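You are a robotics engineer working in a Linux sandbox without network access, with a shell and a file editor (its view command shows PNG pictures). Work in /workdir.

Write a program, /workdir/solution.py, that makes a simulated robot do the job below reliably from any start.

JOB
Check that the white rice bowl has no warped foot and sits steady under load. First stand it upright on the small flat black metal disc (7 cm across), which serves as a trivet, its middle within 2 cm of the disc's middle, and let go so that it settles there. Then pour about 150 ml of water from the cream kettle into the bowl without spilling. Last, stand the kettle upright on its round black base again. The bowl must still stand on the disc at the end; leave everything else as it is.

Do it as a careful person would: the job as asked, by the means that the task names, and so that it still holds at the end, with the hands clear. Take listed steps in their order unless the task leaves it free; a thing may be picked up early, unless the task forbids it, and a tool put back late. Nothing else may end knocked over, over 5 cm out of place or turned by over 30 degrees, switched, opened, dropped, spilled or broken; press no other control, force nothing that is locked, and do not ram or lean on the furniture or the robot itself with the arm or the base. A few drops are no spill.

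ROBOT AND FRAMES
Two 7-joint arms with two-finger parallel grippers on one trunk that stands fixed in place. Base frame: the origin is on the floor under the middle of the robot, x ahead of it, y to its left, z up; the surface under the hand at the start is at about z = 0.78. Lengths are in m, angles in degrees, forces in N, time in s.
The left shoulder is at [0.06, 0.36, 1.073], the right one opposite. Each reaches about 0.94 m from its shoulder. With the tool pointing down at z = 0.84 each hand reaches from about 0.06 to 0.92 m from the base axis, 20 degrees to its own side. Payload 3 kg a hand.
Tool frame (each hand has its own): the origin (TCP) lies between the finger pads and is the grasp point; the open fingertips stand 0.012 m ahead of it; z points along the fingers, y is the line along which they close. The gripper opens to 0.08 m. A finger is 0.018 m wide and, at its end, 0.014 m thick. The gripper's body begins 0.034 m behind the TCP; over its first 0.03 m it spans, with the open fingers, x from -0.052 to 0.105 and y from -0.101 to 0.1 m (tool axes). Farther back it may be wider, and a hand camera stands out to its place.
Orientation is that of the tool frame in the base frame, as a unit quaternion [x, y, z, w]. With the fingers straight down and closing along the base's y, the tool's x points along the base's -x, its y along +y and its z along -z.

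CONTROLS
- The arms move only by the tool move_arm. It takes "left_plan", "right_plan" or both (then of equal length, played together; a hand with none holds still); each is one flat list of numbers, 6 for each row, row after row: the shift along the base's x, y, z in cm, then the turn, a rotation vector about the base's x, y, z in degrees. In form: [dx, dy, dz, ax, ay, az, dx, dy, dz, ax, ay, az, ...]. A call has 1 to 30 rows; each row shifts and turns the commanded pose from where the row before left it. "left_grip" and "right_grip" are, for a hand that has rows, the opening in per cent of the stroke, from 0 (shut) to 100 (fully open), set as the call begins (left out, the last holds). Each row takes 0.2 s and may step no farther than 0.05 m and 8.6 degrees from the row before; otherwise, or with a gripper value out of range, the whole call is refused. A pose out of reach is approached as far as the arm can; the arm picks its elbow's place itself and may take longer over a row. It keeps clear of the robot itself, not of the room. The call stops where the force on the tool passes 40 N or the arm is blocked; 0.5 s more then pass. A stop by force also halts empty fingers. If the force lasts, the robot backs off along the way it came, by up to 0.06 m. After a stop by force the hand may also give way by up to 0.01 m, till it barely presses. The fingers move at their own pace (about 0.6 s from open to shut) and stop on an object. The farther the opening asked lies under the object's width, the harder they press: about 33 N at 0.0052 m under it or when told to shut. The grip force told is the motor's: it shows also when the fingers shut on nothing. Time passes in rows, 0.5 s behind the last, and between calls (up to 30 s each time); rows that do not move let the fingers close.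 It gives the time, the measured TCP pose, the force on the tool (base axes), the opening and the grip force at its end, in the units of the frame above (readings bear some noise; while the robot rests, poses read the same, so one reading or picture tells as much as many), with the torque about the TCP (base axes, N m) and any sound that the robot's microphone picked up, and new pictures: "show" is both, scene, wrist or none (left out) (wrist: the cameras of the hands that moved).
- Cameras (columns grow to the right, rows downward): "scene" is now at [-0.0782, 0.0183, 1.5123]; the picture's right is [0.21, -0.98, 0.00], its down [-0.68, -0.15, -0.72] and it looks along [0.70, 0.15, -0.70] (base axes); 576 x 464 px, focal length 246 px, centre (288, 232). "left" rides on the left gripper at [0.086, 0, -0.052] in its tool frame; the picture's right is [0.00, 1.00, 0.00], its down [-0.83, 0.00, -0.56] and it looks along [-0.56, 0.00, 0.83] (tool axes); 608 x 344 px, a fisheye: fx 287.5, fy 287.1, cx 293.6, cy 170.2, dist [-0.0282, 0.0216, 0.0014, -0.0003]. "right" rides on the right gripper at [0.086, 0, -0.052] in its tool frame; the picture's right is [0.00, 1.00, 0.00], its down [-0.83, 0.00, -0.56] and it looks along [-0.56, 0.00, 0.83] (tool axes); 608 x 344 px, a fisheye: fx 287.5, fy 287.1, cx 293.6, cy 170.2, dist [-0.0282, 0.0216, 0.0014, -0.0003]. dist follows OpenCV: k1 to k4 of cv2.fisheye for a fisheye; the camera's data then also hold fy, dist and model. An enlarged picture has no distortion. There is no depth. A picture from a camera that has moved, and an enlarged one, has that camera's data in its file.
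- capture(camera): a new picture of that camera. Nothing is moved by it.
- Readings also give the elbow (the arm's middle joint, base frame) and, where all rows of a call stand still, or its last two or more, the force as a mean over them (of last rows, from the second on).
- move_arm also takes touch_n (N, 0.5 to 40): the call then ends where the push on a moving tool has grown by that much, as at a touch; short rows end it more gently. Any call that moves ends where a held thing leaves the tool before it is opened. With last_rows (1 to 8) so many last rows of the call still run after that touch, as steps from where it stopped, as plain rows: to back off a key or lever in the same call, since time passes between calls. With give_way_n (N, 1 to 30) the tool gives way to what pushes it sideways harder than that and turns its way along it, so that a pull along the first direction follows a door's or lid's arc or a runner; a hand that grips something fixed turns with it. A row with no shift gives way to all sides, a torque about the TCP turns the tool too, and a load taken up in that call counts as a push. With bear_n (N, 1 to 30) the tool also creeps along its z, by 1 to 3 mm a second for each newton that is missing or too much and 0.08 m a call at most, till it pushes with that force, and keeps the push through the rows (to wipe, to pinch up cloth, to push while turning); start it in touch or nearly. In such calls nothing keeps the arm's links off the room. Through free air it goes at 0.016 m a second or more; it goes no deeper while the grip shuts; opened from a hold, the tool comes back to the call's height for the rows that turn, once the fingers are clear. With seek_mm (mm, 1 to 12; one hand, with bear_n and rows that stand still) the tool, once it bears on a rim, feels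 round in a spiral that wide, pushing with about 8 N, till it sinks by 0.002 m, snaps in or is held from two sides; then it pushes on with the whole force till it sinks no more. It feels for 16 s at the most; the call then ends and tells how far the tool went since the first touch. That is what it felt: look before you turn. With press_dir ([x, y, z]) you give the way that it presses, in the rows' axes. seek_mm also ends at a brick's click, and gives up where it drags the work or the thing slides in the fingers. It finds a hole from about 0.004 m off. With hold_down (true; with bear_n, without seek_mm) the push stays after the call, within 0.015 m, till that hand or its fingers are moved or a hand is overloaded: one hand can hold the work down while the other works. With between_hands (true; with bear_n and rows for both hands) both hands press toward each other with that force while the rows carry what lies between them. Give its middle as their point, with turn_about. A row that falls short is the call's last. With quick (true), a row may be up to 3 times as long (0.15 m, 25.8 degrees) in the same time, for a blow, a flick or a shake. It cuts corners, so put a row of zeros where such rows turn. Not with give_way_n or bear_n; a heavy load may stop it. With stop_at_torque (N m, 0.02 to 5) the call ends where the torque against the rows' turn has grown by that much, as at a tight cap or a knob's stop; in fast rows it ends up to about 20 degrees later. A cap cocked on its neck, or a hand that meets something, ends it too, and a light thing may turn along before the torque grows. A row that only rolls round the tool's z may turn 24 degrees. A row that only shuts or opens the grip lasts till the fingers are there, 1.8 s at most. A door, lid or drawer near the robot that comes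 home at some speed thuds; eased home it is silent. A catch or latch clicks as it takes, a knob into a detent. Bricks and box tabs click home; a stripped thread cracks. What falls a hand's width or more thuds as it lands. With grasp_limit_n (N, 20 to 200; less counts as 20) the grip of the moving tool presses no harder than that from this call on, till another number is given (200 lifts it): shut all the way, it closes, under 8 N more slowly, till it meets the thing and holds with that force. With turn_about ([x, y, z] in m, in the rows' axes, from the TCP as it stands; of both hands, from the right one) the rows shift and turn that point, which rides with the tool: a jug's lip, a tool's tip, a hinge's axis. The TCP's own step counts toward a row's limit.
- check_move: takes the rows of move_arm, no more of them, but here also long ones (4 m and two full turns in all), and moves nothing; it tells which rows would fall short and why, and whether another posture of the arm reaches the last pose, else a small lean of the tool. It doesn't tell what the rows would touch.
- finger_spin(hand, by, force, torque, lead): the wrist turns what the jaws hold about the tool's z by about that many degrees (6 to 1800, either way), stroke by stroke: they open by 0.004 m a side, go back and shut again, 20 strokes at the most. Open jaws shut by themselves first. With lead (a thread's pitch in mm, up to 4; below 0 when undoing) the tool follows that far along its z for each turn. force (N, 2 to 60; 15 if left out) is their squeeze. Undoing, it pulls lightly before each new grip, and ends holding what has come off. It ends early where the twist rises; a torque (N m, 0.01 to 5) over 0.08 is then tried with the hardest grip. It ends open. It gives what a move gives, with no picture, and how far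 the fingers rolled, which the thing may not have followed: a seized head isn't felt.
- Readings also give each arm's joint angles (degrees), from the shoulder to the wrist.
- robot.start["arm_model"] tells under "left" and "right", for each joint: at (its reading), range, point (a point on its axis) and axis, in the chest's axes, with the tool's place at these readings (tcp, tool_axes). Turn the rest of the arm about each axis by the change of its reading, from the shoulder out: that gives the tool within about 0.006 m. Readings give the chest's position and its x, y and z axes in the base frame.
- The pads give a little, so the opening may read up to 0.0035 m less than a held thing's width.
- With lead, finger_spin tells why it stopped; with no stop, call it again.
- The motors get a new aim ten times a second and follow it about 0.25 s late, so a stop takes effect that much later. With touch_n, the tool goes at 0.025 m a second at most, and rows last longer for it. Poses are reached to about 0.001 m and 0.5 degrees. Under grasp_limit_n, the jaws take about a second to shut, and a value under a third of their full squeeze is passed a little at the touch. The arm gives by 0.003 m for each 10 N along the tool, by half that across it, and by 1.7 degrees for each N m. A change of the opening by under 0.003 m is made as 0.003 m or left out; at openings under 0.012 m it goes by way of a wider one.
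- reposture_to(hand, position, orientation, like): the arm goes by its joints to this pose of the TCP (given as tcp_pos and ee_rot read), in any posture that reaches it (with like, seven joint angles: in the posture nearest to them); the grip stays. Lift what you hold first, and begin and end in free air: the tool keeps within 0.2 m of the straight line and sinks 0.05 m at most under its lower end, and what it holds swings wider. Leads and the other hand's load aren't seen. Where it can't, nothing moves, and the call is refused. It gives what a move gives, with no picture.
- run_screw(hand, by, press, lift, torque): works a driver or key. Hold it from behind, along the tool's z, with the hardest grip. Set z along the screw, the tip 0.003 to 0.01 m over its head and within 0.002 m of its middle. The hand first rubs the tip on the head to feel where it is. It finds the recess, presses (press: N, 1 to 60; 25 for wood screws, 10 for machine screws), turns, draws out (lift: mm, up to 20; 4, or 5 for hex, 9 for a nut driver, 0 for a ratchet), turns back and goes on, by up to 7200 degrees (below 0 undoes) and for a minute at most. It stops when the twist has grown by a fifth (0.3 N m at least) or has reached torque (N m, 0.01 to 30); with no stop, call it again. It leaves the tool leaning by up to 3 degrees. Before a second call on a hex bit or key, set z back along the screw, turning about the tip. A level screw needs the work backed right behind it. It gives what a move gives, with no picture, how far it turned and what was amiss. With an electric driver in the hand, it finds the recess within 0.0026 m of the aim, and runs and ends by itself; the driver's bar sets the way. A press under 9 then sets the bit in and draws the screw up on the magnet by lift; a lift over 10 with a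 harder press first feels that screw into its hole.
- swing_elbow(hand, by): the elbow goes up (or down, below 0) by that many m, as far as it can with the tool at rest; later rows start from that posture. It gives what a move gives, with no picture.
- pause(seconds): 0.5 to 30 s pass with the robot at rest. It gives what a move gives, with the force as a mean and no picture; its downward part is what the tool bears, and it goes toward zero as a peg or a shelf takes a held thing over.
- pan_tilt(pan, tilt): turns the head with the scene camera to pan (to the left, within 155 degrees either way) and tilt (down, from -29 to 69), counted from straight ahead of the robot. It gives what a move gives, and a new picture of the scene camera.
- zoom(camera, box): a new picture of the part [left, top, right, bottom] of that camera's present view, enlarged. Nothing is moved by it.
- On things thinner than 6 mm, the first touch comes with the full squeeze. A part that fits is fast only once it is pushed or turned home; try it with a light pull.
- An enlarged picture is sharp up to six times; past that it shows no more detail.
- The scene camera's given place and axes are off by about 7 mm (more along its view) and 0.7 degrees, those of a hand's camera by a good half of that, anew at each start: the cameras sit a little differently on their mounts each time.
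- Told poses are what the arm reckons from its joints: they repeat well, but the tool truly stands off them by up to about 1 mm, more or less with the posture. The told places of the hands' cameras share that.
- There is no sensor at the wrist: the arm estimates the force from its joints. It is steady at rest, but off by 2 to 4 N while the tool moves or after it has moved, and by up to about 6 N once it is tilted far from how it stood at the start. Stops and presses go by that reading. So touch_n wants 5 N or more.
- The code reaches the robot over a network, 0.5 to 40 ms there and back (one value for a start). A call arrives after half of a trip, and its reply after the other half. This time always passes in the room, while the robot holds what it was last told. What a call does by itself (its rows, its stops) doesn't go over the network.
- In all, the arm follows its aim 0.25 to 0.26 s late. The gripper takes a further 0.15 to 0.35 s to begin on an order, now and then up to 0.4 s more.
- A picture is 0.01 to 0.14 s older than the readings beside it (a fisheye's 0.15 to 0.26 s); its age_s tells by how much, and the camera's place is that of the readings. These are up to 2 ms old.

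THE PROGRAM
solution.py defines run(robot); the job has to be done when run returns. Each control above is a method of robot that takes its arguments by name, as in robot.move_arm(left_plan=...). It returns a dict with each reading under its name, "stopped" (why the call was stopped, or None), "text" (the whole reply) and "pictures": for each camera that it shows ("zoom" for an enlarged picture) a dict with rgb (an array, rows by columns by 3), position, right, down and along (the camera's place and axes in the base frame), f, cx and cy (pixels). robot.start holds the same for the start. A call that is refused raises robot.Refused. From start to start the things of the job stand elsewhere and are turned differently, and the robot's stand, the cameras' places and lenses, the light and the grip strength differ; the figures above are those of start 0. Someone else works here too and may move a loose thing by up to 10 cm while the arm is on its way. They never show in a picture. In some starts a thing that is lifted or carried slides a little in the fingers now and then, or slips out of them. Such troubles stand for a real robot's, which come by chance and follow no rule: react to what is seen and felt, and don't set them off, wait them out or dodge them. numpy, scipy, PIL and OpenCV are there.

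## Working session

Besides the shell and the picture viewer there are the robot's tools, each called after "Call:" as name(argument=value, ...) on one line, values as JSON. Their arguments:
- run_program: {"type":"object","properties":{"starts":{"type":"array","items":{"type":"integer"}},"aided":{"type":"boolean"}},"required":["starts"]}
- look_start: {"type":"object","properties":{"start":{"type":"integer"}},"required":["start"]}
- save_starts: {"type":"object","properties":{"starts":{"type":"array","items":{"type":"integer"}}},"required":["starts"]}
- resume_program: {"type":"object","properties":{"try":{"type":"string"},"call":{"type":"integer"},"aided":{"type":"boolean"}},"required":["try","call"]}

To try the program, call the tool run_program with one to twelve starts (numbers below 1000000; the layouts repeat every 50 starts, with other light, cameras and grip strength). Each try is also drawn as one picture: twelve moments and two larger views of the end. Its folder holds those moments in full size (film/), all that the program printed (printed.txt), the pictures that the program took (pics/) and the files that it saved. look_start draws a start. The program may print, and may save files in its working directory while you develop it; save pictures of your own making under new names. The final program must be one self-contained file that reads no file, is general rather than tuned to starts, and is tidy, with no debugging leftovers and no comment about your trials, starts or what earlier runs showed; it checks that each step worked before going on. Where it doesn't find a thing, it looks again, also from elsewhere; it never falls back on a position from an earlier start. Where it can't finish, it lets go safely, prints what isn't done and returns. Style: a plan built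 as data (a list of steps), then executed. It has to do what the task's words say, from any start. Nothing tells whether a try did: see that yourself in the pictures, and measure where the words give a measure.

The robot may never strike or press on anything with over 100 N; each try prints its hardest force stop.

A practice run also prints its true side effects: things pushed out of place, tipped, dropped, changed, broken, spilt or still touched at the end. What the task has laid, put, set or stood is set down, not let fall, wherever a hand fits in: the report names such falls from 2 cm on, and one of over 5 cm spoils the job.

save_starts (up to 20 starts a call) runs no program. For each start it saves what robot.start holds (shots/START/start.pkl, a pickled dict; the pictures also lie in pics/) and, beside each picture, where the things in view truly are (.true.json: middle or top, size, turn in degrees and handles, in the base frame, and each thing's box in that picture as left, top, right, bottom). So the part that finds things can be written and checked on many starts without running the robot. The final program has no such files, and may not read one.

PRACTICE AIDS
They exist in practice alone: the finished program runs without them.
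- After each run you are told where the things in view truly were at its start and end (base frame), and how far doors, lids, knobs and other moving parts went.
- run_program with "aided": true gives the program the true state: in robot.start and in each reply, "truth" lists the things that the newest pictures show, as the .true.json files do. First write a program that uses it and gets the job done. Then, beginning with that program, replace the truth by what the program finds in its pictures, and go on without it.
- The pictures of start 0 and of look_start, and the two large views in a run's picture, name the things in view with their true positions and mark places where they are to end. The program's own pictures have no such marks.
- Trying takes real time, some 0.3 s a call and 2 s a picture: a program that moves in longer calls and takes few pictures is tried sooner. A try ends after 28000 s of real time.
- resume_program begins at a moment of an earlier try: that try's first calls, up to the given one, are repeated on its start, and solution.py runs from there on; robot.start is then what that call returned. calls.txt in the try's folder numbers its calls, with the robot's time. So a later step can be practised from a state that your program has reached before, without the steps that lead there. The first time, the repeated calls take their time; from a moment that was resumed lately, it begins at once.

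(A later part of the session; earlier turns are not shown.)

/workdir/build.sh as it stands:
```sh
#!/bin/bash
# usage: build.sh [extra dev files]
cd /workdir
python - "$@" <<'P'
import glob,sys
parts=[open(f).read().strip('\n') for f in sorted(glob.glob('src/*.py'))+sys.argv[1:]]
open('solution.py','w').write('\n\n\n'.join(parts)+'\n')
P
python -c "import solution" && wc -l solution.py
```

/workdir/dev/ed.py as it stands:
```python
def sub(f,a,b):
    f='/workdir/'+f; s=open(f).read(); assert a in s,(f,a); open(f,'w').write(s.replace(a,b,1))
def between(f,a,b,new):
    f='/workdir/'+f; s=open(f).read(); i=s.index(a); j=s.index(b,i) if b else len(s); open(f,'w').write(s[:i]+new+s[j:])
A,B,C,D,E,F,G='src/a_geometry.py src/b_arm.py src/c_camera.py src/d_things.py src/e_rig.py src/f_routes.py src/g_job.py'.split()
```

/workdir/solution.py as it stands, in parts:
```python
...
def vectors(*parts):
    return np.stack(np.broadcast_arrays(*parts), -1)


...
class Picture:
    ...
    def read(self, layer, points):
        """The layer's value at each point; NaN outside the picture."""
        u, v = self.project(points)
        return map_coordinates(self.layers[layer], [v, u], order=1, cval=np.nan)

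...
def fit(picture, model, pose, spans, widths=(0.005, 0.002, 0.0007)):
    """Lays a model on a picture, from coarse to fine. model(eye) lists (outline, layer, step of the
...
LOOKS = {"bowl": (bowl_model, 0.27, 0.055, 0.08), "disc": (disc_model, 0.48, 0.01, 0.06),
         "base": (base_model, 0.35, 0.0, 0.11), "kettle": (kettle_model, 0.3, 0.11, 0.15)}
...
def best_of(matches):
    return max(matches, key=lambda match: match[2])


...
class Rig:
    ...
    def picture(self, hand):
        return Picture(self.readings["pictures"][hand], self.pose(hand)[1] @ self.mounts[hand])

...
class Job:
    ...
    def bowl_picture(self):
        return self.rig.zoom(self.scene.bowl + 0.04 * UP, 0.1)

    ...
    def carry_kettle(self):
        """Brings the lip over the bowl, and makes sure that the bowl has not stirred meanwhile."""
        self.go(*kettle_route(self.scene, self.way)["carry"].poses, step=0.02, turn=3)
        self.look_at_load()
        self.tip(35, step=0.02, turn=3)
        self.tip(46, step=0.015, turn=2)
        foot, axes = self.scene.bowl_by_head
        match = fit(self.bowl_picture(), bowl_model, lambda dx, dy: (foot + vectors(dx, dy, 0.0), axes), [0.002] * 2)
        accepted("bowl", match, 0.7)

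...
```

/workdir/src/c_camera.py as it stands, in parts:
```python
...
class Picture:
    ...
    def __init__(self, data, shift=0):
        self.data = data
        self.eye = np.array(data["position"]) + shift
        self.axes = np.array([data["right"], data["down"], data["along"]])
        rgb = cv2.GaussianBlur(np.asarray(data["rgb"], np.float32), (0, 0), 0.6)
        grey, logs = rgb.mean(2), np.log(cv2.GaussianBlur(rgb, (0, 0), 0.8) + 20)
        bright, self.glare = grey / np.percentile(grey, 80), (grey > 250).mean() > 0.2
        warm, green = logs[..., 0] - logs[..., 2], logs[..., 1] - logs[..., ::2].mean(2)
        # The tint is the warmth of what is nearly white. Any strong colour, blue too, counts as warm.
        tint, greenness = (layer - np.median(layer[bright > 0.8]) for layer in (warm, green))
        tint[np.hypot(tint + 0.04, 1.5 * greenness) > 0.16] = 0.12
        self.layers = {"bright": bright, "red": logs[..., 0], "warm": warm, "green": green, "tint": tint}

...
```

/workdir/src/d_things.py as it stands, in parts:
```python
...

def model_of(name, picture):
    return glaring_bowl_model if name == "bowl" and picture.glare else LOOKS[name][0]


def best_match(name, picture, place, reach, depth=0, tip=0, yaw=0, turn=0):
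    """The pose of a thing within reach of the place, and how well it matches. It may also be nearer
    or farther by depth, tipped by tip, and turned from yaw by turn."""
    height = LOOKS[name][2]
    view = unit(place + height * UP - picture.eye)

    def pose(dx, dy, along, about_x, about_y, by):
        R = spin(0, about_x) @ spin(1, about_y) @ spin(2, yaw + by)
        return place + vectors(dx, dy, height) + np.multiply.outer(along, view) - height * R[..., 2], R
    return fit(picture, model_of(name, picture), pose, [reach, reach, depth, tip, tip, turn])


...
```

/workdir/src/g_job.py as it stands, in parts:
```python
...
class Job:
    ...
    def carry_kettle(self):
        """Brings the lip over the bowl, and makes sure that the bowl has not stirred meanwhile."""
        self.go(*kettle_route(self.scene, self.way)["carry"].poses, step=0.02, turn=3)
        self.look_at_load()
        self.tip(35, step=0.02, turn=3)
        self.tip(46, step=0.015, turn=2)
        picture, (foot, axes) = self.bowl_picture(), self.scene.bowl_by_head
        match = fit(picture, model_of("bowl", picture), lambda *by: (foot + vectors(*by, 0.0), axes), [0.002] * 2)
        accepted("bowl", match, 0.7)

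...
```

```bash
cd /workdir && python - <<'P'
exec(open('dev/ed.py').read())
sub(C,"(grey > 250).mean() > 0.2","(grey > 250).mean() > 0.1")
sub(D,'''def model_of(name, picture):
    return glaring_bowl_model if name == "bowl" and picture.glare else LOOKS[name][0]
''','''def fit_thing(name, picture, pose, spans):
    models = [bowl_model, glaring_bowl_model] if name == "bowl" and picture.glare else [LOOKS[name][0]]
    return best_of(fit(picture, model, pose, spans) for model in models)
''')
sub(D,"return fit(picture, model_of(name, picture), pose, [reach, reach, depth, tip, tip, turn])","return fit_thing(name, picture, pose, [reach, reach, depth, tip, tip, turn])")
sub(G,'''        picture, (foot, axes) = self.bowl_picture(), self.scene.bowl_by_head
        match = fit(picture, model_of("bowl", picture), lambda *by: (foot + vectors(*by, 0.0), axes), [0.002] * 2)
''','''        foot, axes = self.scene.bowl_by_head
        match = fit_thing("bowl", self.bowl_picture(), lambda dx, dy: (foot + vectors(dx, dy, 0.0), axes), [0.002] * 2)
''')
P
./build.sh && awk 'length>120' src/*.py; python dev/unused.py; md5sum solution.py
```

```text
1370 solution.py
unused {'__init__', '_'}
undefined set()
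always {'job'}
99f1c7913b0e73b16b1500e73affa1c5  solution.py
```

Call:
run_program(starts=[645,30])

```text
start 645: the program ran to its end; ended at 442 s after 259 calls; force stops 0; side effects: none; picture: runs/076_start645/film.png
truly, at the start (base frame, m): rice bowl middle [0.545, 0.036, 0.812], turned -126.0 degrees; burner cap middle [0.344, 0.268, 0.788], turned -35.0 degrees; kettle middle [0.79, -0.305, 0.894], turned -90.0 degrees; kettle lid middle [0.791, -0.277, 0.995], turned to -0.0 degrees (shut 0.0, open 82.0); urn lid middle [0.691, -0.56, 1.187], turned -90.0 degrees; urn tap lever middle [0.535, -0.56, 0.953], turned to 0.0 degrees (shut 0.0, open 60.0); mug middle [0.713, 0.21, 0.828], turned -80.0 degrees; sponge middle [0.53, -0.3, 0.795]; kettle switch middle [0.693, -0.329, 0.818], turned to -0.0 degrees (shut 0.0, open 14.0); urn heat dial middle [0.582, -0.5, 0.831], turned to 180.0 degrees (shut 180.0, open 0.0); microwave power dial middle [0.59, 0.547, 0.974], turned to 180.0 degrees (shut 0.0, open 180.0); mug middle [0.846, 0.085, 0.828], turned -103.0 degrees; mug middle [0.849, 0.209, 0.828], turned -92.0 degrees; urn middle [0.665, -0.56, 0.975], turned -90.0 degrees
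truly, at the end (base frame, m): rice bowl middle [0.347, 0.271, 0.828], turned -131.0 degrees; burner cap middle [0.344, 0.268, 0.788], turned -35.0 degrees; kettle middle [0.778, -0.248, 0.894], turned 125.0 degrees; urn lid middle [0.691, -0.56, 1.187], turned -90.0 degrees; urn tap lever middle [0.535, -0.56, 0.953], turned to 0.0 degrees (shut 0.0, open 60.0); microwave power dial middle [0.59, 0.547, 0.974], turned to 180.0 degrees (shut 0.0, open 180.0)
truly, parts that move: kettle lid turns from 0 (shut) to 82 (open) degrees: -0 at the start, -0 to 2.8 on the way, -0 at the end; urn tap lever turns from 0 (shut) to 60 (open) degrees: 0 at the start, 0 to 0 on the way, 0 at the end; kettle switch turns from 0 (shut) to 14 (open) degrees: -0 at the start, -0 to -0 on the way, 0 at the end; urn heat dial turns from 180 (shut) to 0 (open) degrees: 180 at the start, 180 to 180 on the way, 180 at the end; microwave power dial turns from 0 (shut) to 180 (open) degrees: 180 at the start, 180 to 180 on the way, 180 at the end; microwave timer dial turns from 0 (shut) to 300 (open) degrees: -0 at the start, -0 to -0 on the way, -0 at the end; lunch box lid turns from 0 (shut) to 105 (open) degrees: -0 at the start, -0 to -0 on the way, -0 at the end; microwave door turns from 0 (shut) to 100 (open) degrees: 0 at the start, 0 to 0 on the way, 0 at the end
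Could not pick up the bowl: the bowl is not where it should be.
Done: the bowl stands on the disc with about 156 ml, the kettle on its base.

start 30: the program ran to its end; ended at 305 s after 205 calls; force stops 0; side effects: none; picture: runs/076_start30/film.png
truly, at the start (base frame, m): rice bowl middle [0.636, 0.19, 0.812], turned 66.0 degrees; burner cap middle [0.412, 0.055, 0.788], turned -90.0 degrees; kettle middle [0.84, -0.123, 0.894], turned -90.0 degrees; microwave power dial middle [0.59, 0.597, 0.974], turned to 180.0 degrees (shut 0.0, open 180.0); kettle lid middle [0.841, -0.095, 0.995], turned to -0.0 degrees (shut 0.0, open 82.0); urn lid middle [0.691, -0.51, 1.187], turned -90.0 degrees; microwave timer dial middle [0.59, 0.597, 0.877], turned to -0.0 degrees (shut 0.0, open 300.0); mug middle [0.763, 0.392, 0.828], turned -80.0 degrees; kettle switch middle [0.743, -0.147, 0.818], turned to -0.0 degrees (shut 0.0, open 14.0); sponge middle [0.53, -0.25, 0.795]; urn tap lever middle [0.535, -0.51, 0.953], turned to 0.0 degrees (shut 0.0, open 60.0); mug middle [0.896, 0.267, 0.828], turned -103.0 degrees; mug middle [0.899, 0.391, 0.828], turned -92.0 degrees; urn heat dial middle [0.582, -0.45, 0.831], turned to 180.0 degrees (shut 180.0, open 0.0)
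truly, at the end (base frame, m): rice bowl middle [0.415, 0.055, 0.828], turned -1.0 degrees; burner cap middle [0.412, 0.055, 0.788], turned -90.0 degrees; kettle middle [0.822, -0.069, 0.894], turned 130.0 degrees; urn lid middle [0.691, -0.51, 1.187], turned -90.0 degrees; urn tap lever middle [0.535, -0.51, 0.953], turned to 0.0 degrees (shut 0.0, open 60.0); microwave power dial middle [0.59, 0.597, 0.974], turned to 180.0 degrees (shut 0.0, open 180.0)
truly, parts that move: microwave power dial turns from 0 (shut) to 180 (open) degrees: 180 at the start, 180 to 180 on the way, 180 at the end; kettle lid turns from 0 (shut) to 82 (open) degrees: -0 at the start, -0 to -0 on the way, -0 at the end; microwave timer dial turns from 0 (shut) to 300 (open) degrees: -0 at the start, -0 to -0 on the way, -0 at the end; kettle switch turns from 0 (shut) to 14 (open) degrees: -0 at the start, -0 to -0 on the way, 0 at the end; urn tap lever turns from 0 (shut) to 60 (open) degrees: 0 at the start, 0 to 0 on the way, 0 at the end; urn heat dial turns from 180 (shut) to 0 (open) degrees: 180 at the start, 180 to 180 on the way, 180 at the end
Could not carry the bowl to the disc: the right arm stopped: stopped in row 7 (right hand): the held thing left the tool; the commanded pose is now the measured one.
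Done: the bowl stands on the disc with about 156 ml, the kettle on its base.
```

```bash
cd /workdir; ls dev | head -100; cat runs/076_start30/calls.txt | cut -c1-150 | sed -n 1,60p
```

```text
__pycache__
an.py
bf.py
cam.py
cb.py
e1.py
e2.py
e3.py
e4.py
e5.py
e6.py
e7.py
e8.py
e9.py
ed.py
expo.py
h1.py
hb.py
hb2.py
hb3.py
hk.py
hk2.py
hk3.py
k1.py
k2.py
kf.py
kin.py
kp.py
ks.py
kt.py
layouts.py
lib.py
lip.py
logs.py
mkx.py
mont.py
ox.py
ox2.py
ox3.py
ox4.py
plan1.py
plan10.py
plan2.py
plan3.py
plan4.py
plan5.py
plan6.py
plan7.py
plan8.py
plan9.py
proto.py
rep.py
s2.py
s3.py
shape.py
shim.py
summ.py
sv.py
tw.py
unused.py
v0.py
v1.py
v2.py
w0.py
w1.py
w2.py
wz.py
wz2.py
x1.py
x10.py
x11.py
x12.py
x13.py
x14.py
x15.py
x16.py
x17.py
x18.py
x19.py
x2.py
x20.py
x21.py
x3.py
x4.py
x5.py
x6.py
x7.py
x8.py
x9.py
1 3.1 s move_arm
2 6.8 s move_arm
3 7.9 s pan_tilt
4 8.0 s zoom
5 8.1 s zoom
6 8.3 s zoom
7 10.2 s check_move
8 10.5 s check_move
9 10.9 s check_move
10 11.4 s check_move
11 17.3 s move_arm
12 18.8 s move_arm
13 19.7 s move_arm
14 20.9 s move_arm
15 21.8 s move_arm
16 24.2 s move_arm
17 26.9 s move_arm
18 28.2 s move_arm
19 29.1 s move_arm
20 30.1 s move_arm
21 32.0 s move_arm
22 33.0 s move_arm
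23 34.0 s move_arm
24 35.9 s move_arm
25 38.6 s move_arm
26 39.9 s move_arm
27 41.0 s move_arm
28 47.1 s move_arm
29 48.7 s reposture_to
30 49.7 s pan_tilt
31 49.8 s zoom
32 49.9 s zoom
33 50.4 s zoom
34 52.3 s check_move
35 52.6 s check_move
36 53.0 s check_move
37 53.3 s check_move
38 58.9 s move_arm
39 60.2 s move_arm
40 61.1 s move_arm
41 62.5 s move_arm
42 63.4 s move_arm
43 66.0 s move_arm
44 68.9 s move_arm
45 70.2 s move_arm
46 71.1 s move_arm
47 72.1 s move_arm
48 73.2 s move_arm
49 74.1 s move_arm
50 75.1 s move_arm
51 76.2 s move_arm
52 77.1 s move_arm
53 78.9 s move_arm
54 79.8 s move_arm
55 80.8 s move_arm
56 83.3 s move_arm
57 86.0 s move_arm
58 87.3 s move_arm
59 88.4 s move_arm
60 89.3 s move_arm
```

View /workdir/runs/076_start645/film.png

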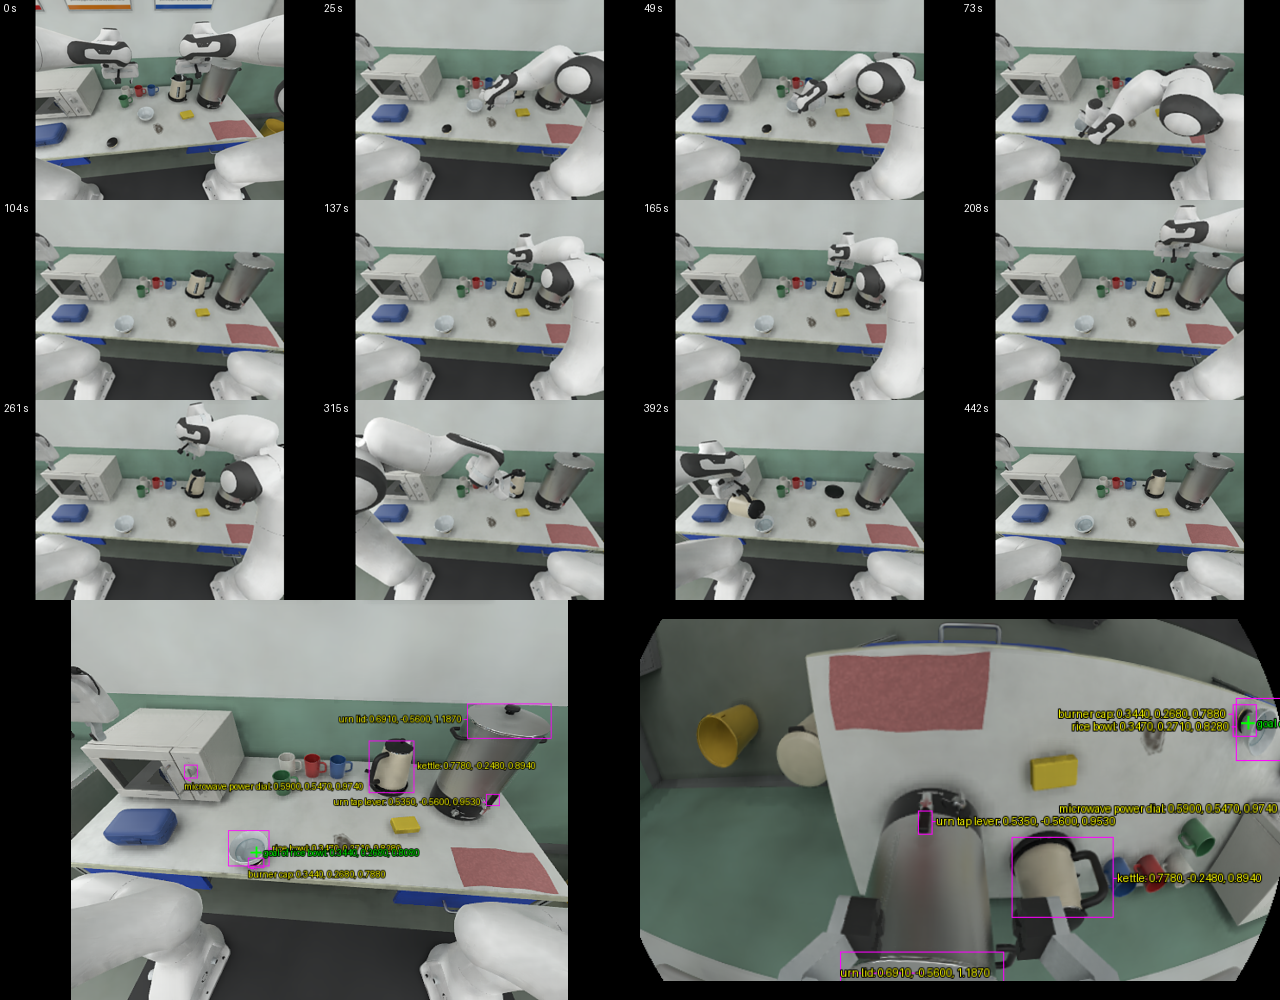

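```bash
cd /workdir && export OMP_NUM_THREADS=1 && ls runs/076_start645 runs/076_start645/film; cat dev/summ.py | head -40; python - <<'P'
import glob,cv2,numpy as np
ims=[]
Z=sorted(glob.glob('runs/076_start645/pics/*_zoom.png'))
for f in Z[-14:-2:2][:4]+Z[-4:]:
    ims.append(cv2.resize(cv2.imread(f),(320,256)))
W=[f for f in sorted(glob.glob('runs/076_start30/pics/*_right.png'))]
print([w[-14:] for w in W[:10]])
for f in W[2:6]:
    ims.append(cv2.resize(cv2.imread(f),(320,256)))
cv2.imwrite('/tmp/m.png',np.vstack([np.hstack(ims[i:i+4]) for i in (0,4,8)]))
P
```

```text
runs/076_start645:
calls.txt
film
film.png
pics
printed.txt
solution.py

runs/076_start645/film:
00_0s.png
01_25s.png
02_49s.png
03_73s.png
04_104s.png
05_137s.png
06_165s.png
07_208s.png
08_261s.png
09_315s.png
10_392s.png
11_442s.png
import json,pickle,os,sys
for s in sorted(int(x) for x in os.listdir('shots')):
    T={}
    for c in ['scene','left','right']:
        p=f'shots/{s}/pics/000_{c}.true.json'
        if os.path.exists(p):
            for t in json.load(open(p))['things']: T[t['name']]=t
    st=pickle.load(open(f'shots/{s}/start.pkl','rb'))
    print(s, 'L',st['left_tcp_pos'],'R',st['right_tcp_pos'],st['head pan, tilt'],st['chest position'])
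    for n in ['rice bowl','burner cap','kettle','kettle base']:
        t=T.get(n)
        print('    ',n, None if t is None else {k:v for k,v in t.items() if k not in('name','box')})
    print('     others:',[(n,t['centre'][:2]) for n,t in T.items() if n not in ['rice bowl','burner cap','kettle','kettle base'] and 'moves' not in t])
['/000_right.png', '/015_right.png', '/017_right.png', '/022_right.png', '/026_right.png', '/048_right.png', '/050_right.png', '/055_right.png', '/059_right.png', '/063_right.png']
```

View /tmp/m.png

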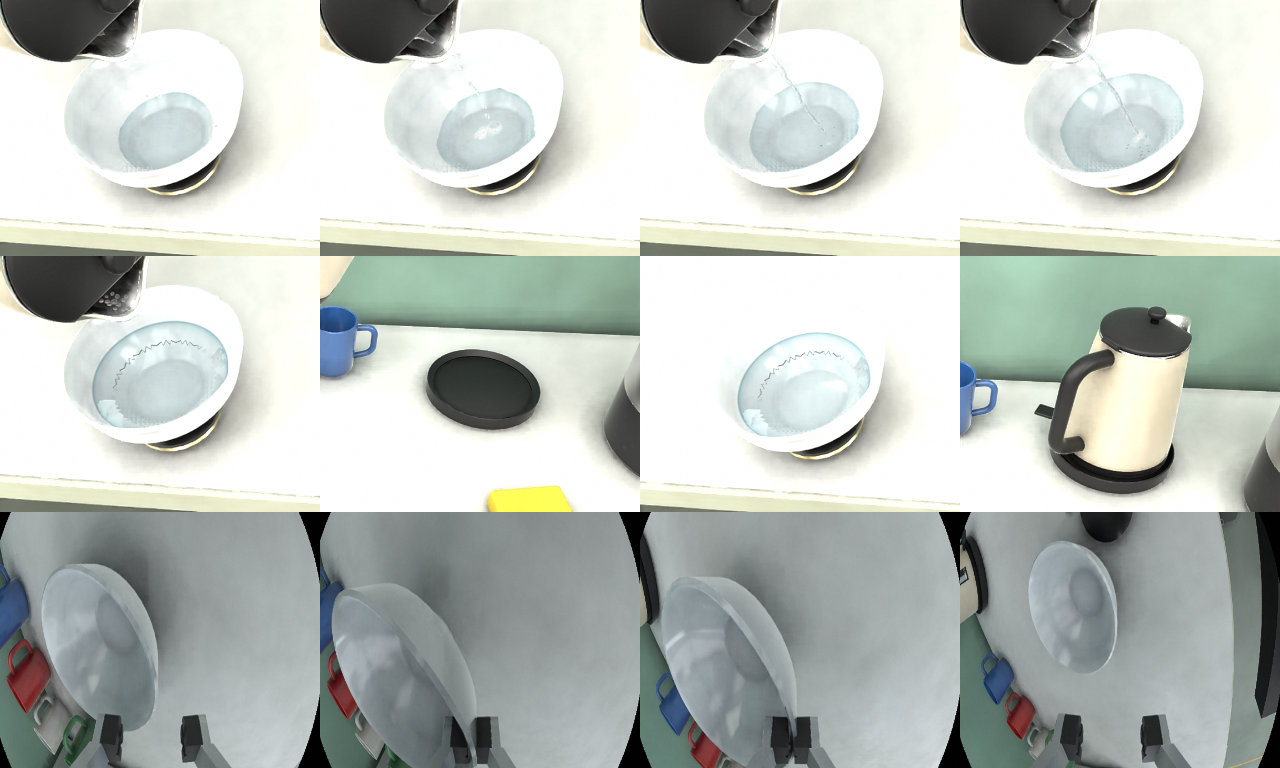

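```bash
cd /workdir && rm -rf src_v9 && cp -r src src_v9 && md5sum solution.py && python - <<'P'
import glob,re
used={int(d.split('start')[1]) for d in glob.glob('runs/*_start*')}
last={int(d.split('start')[1])%50 for d in glob.glob('runs/07[023]_start*')}
print(sorted(u for u in used if u>=649)); print(sorted(set(range(50))-last))
P
```

```text
99f1c7913b0e73b16b1500e73affa1c5  solution.py
[]
[2, 4, 8, 9, 10, 16, 17, 21, 30, 33, 35, 36, 47, 49]
```

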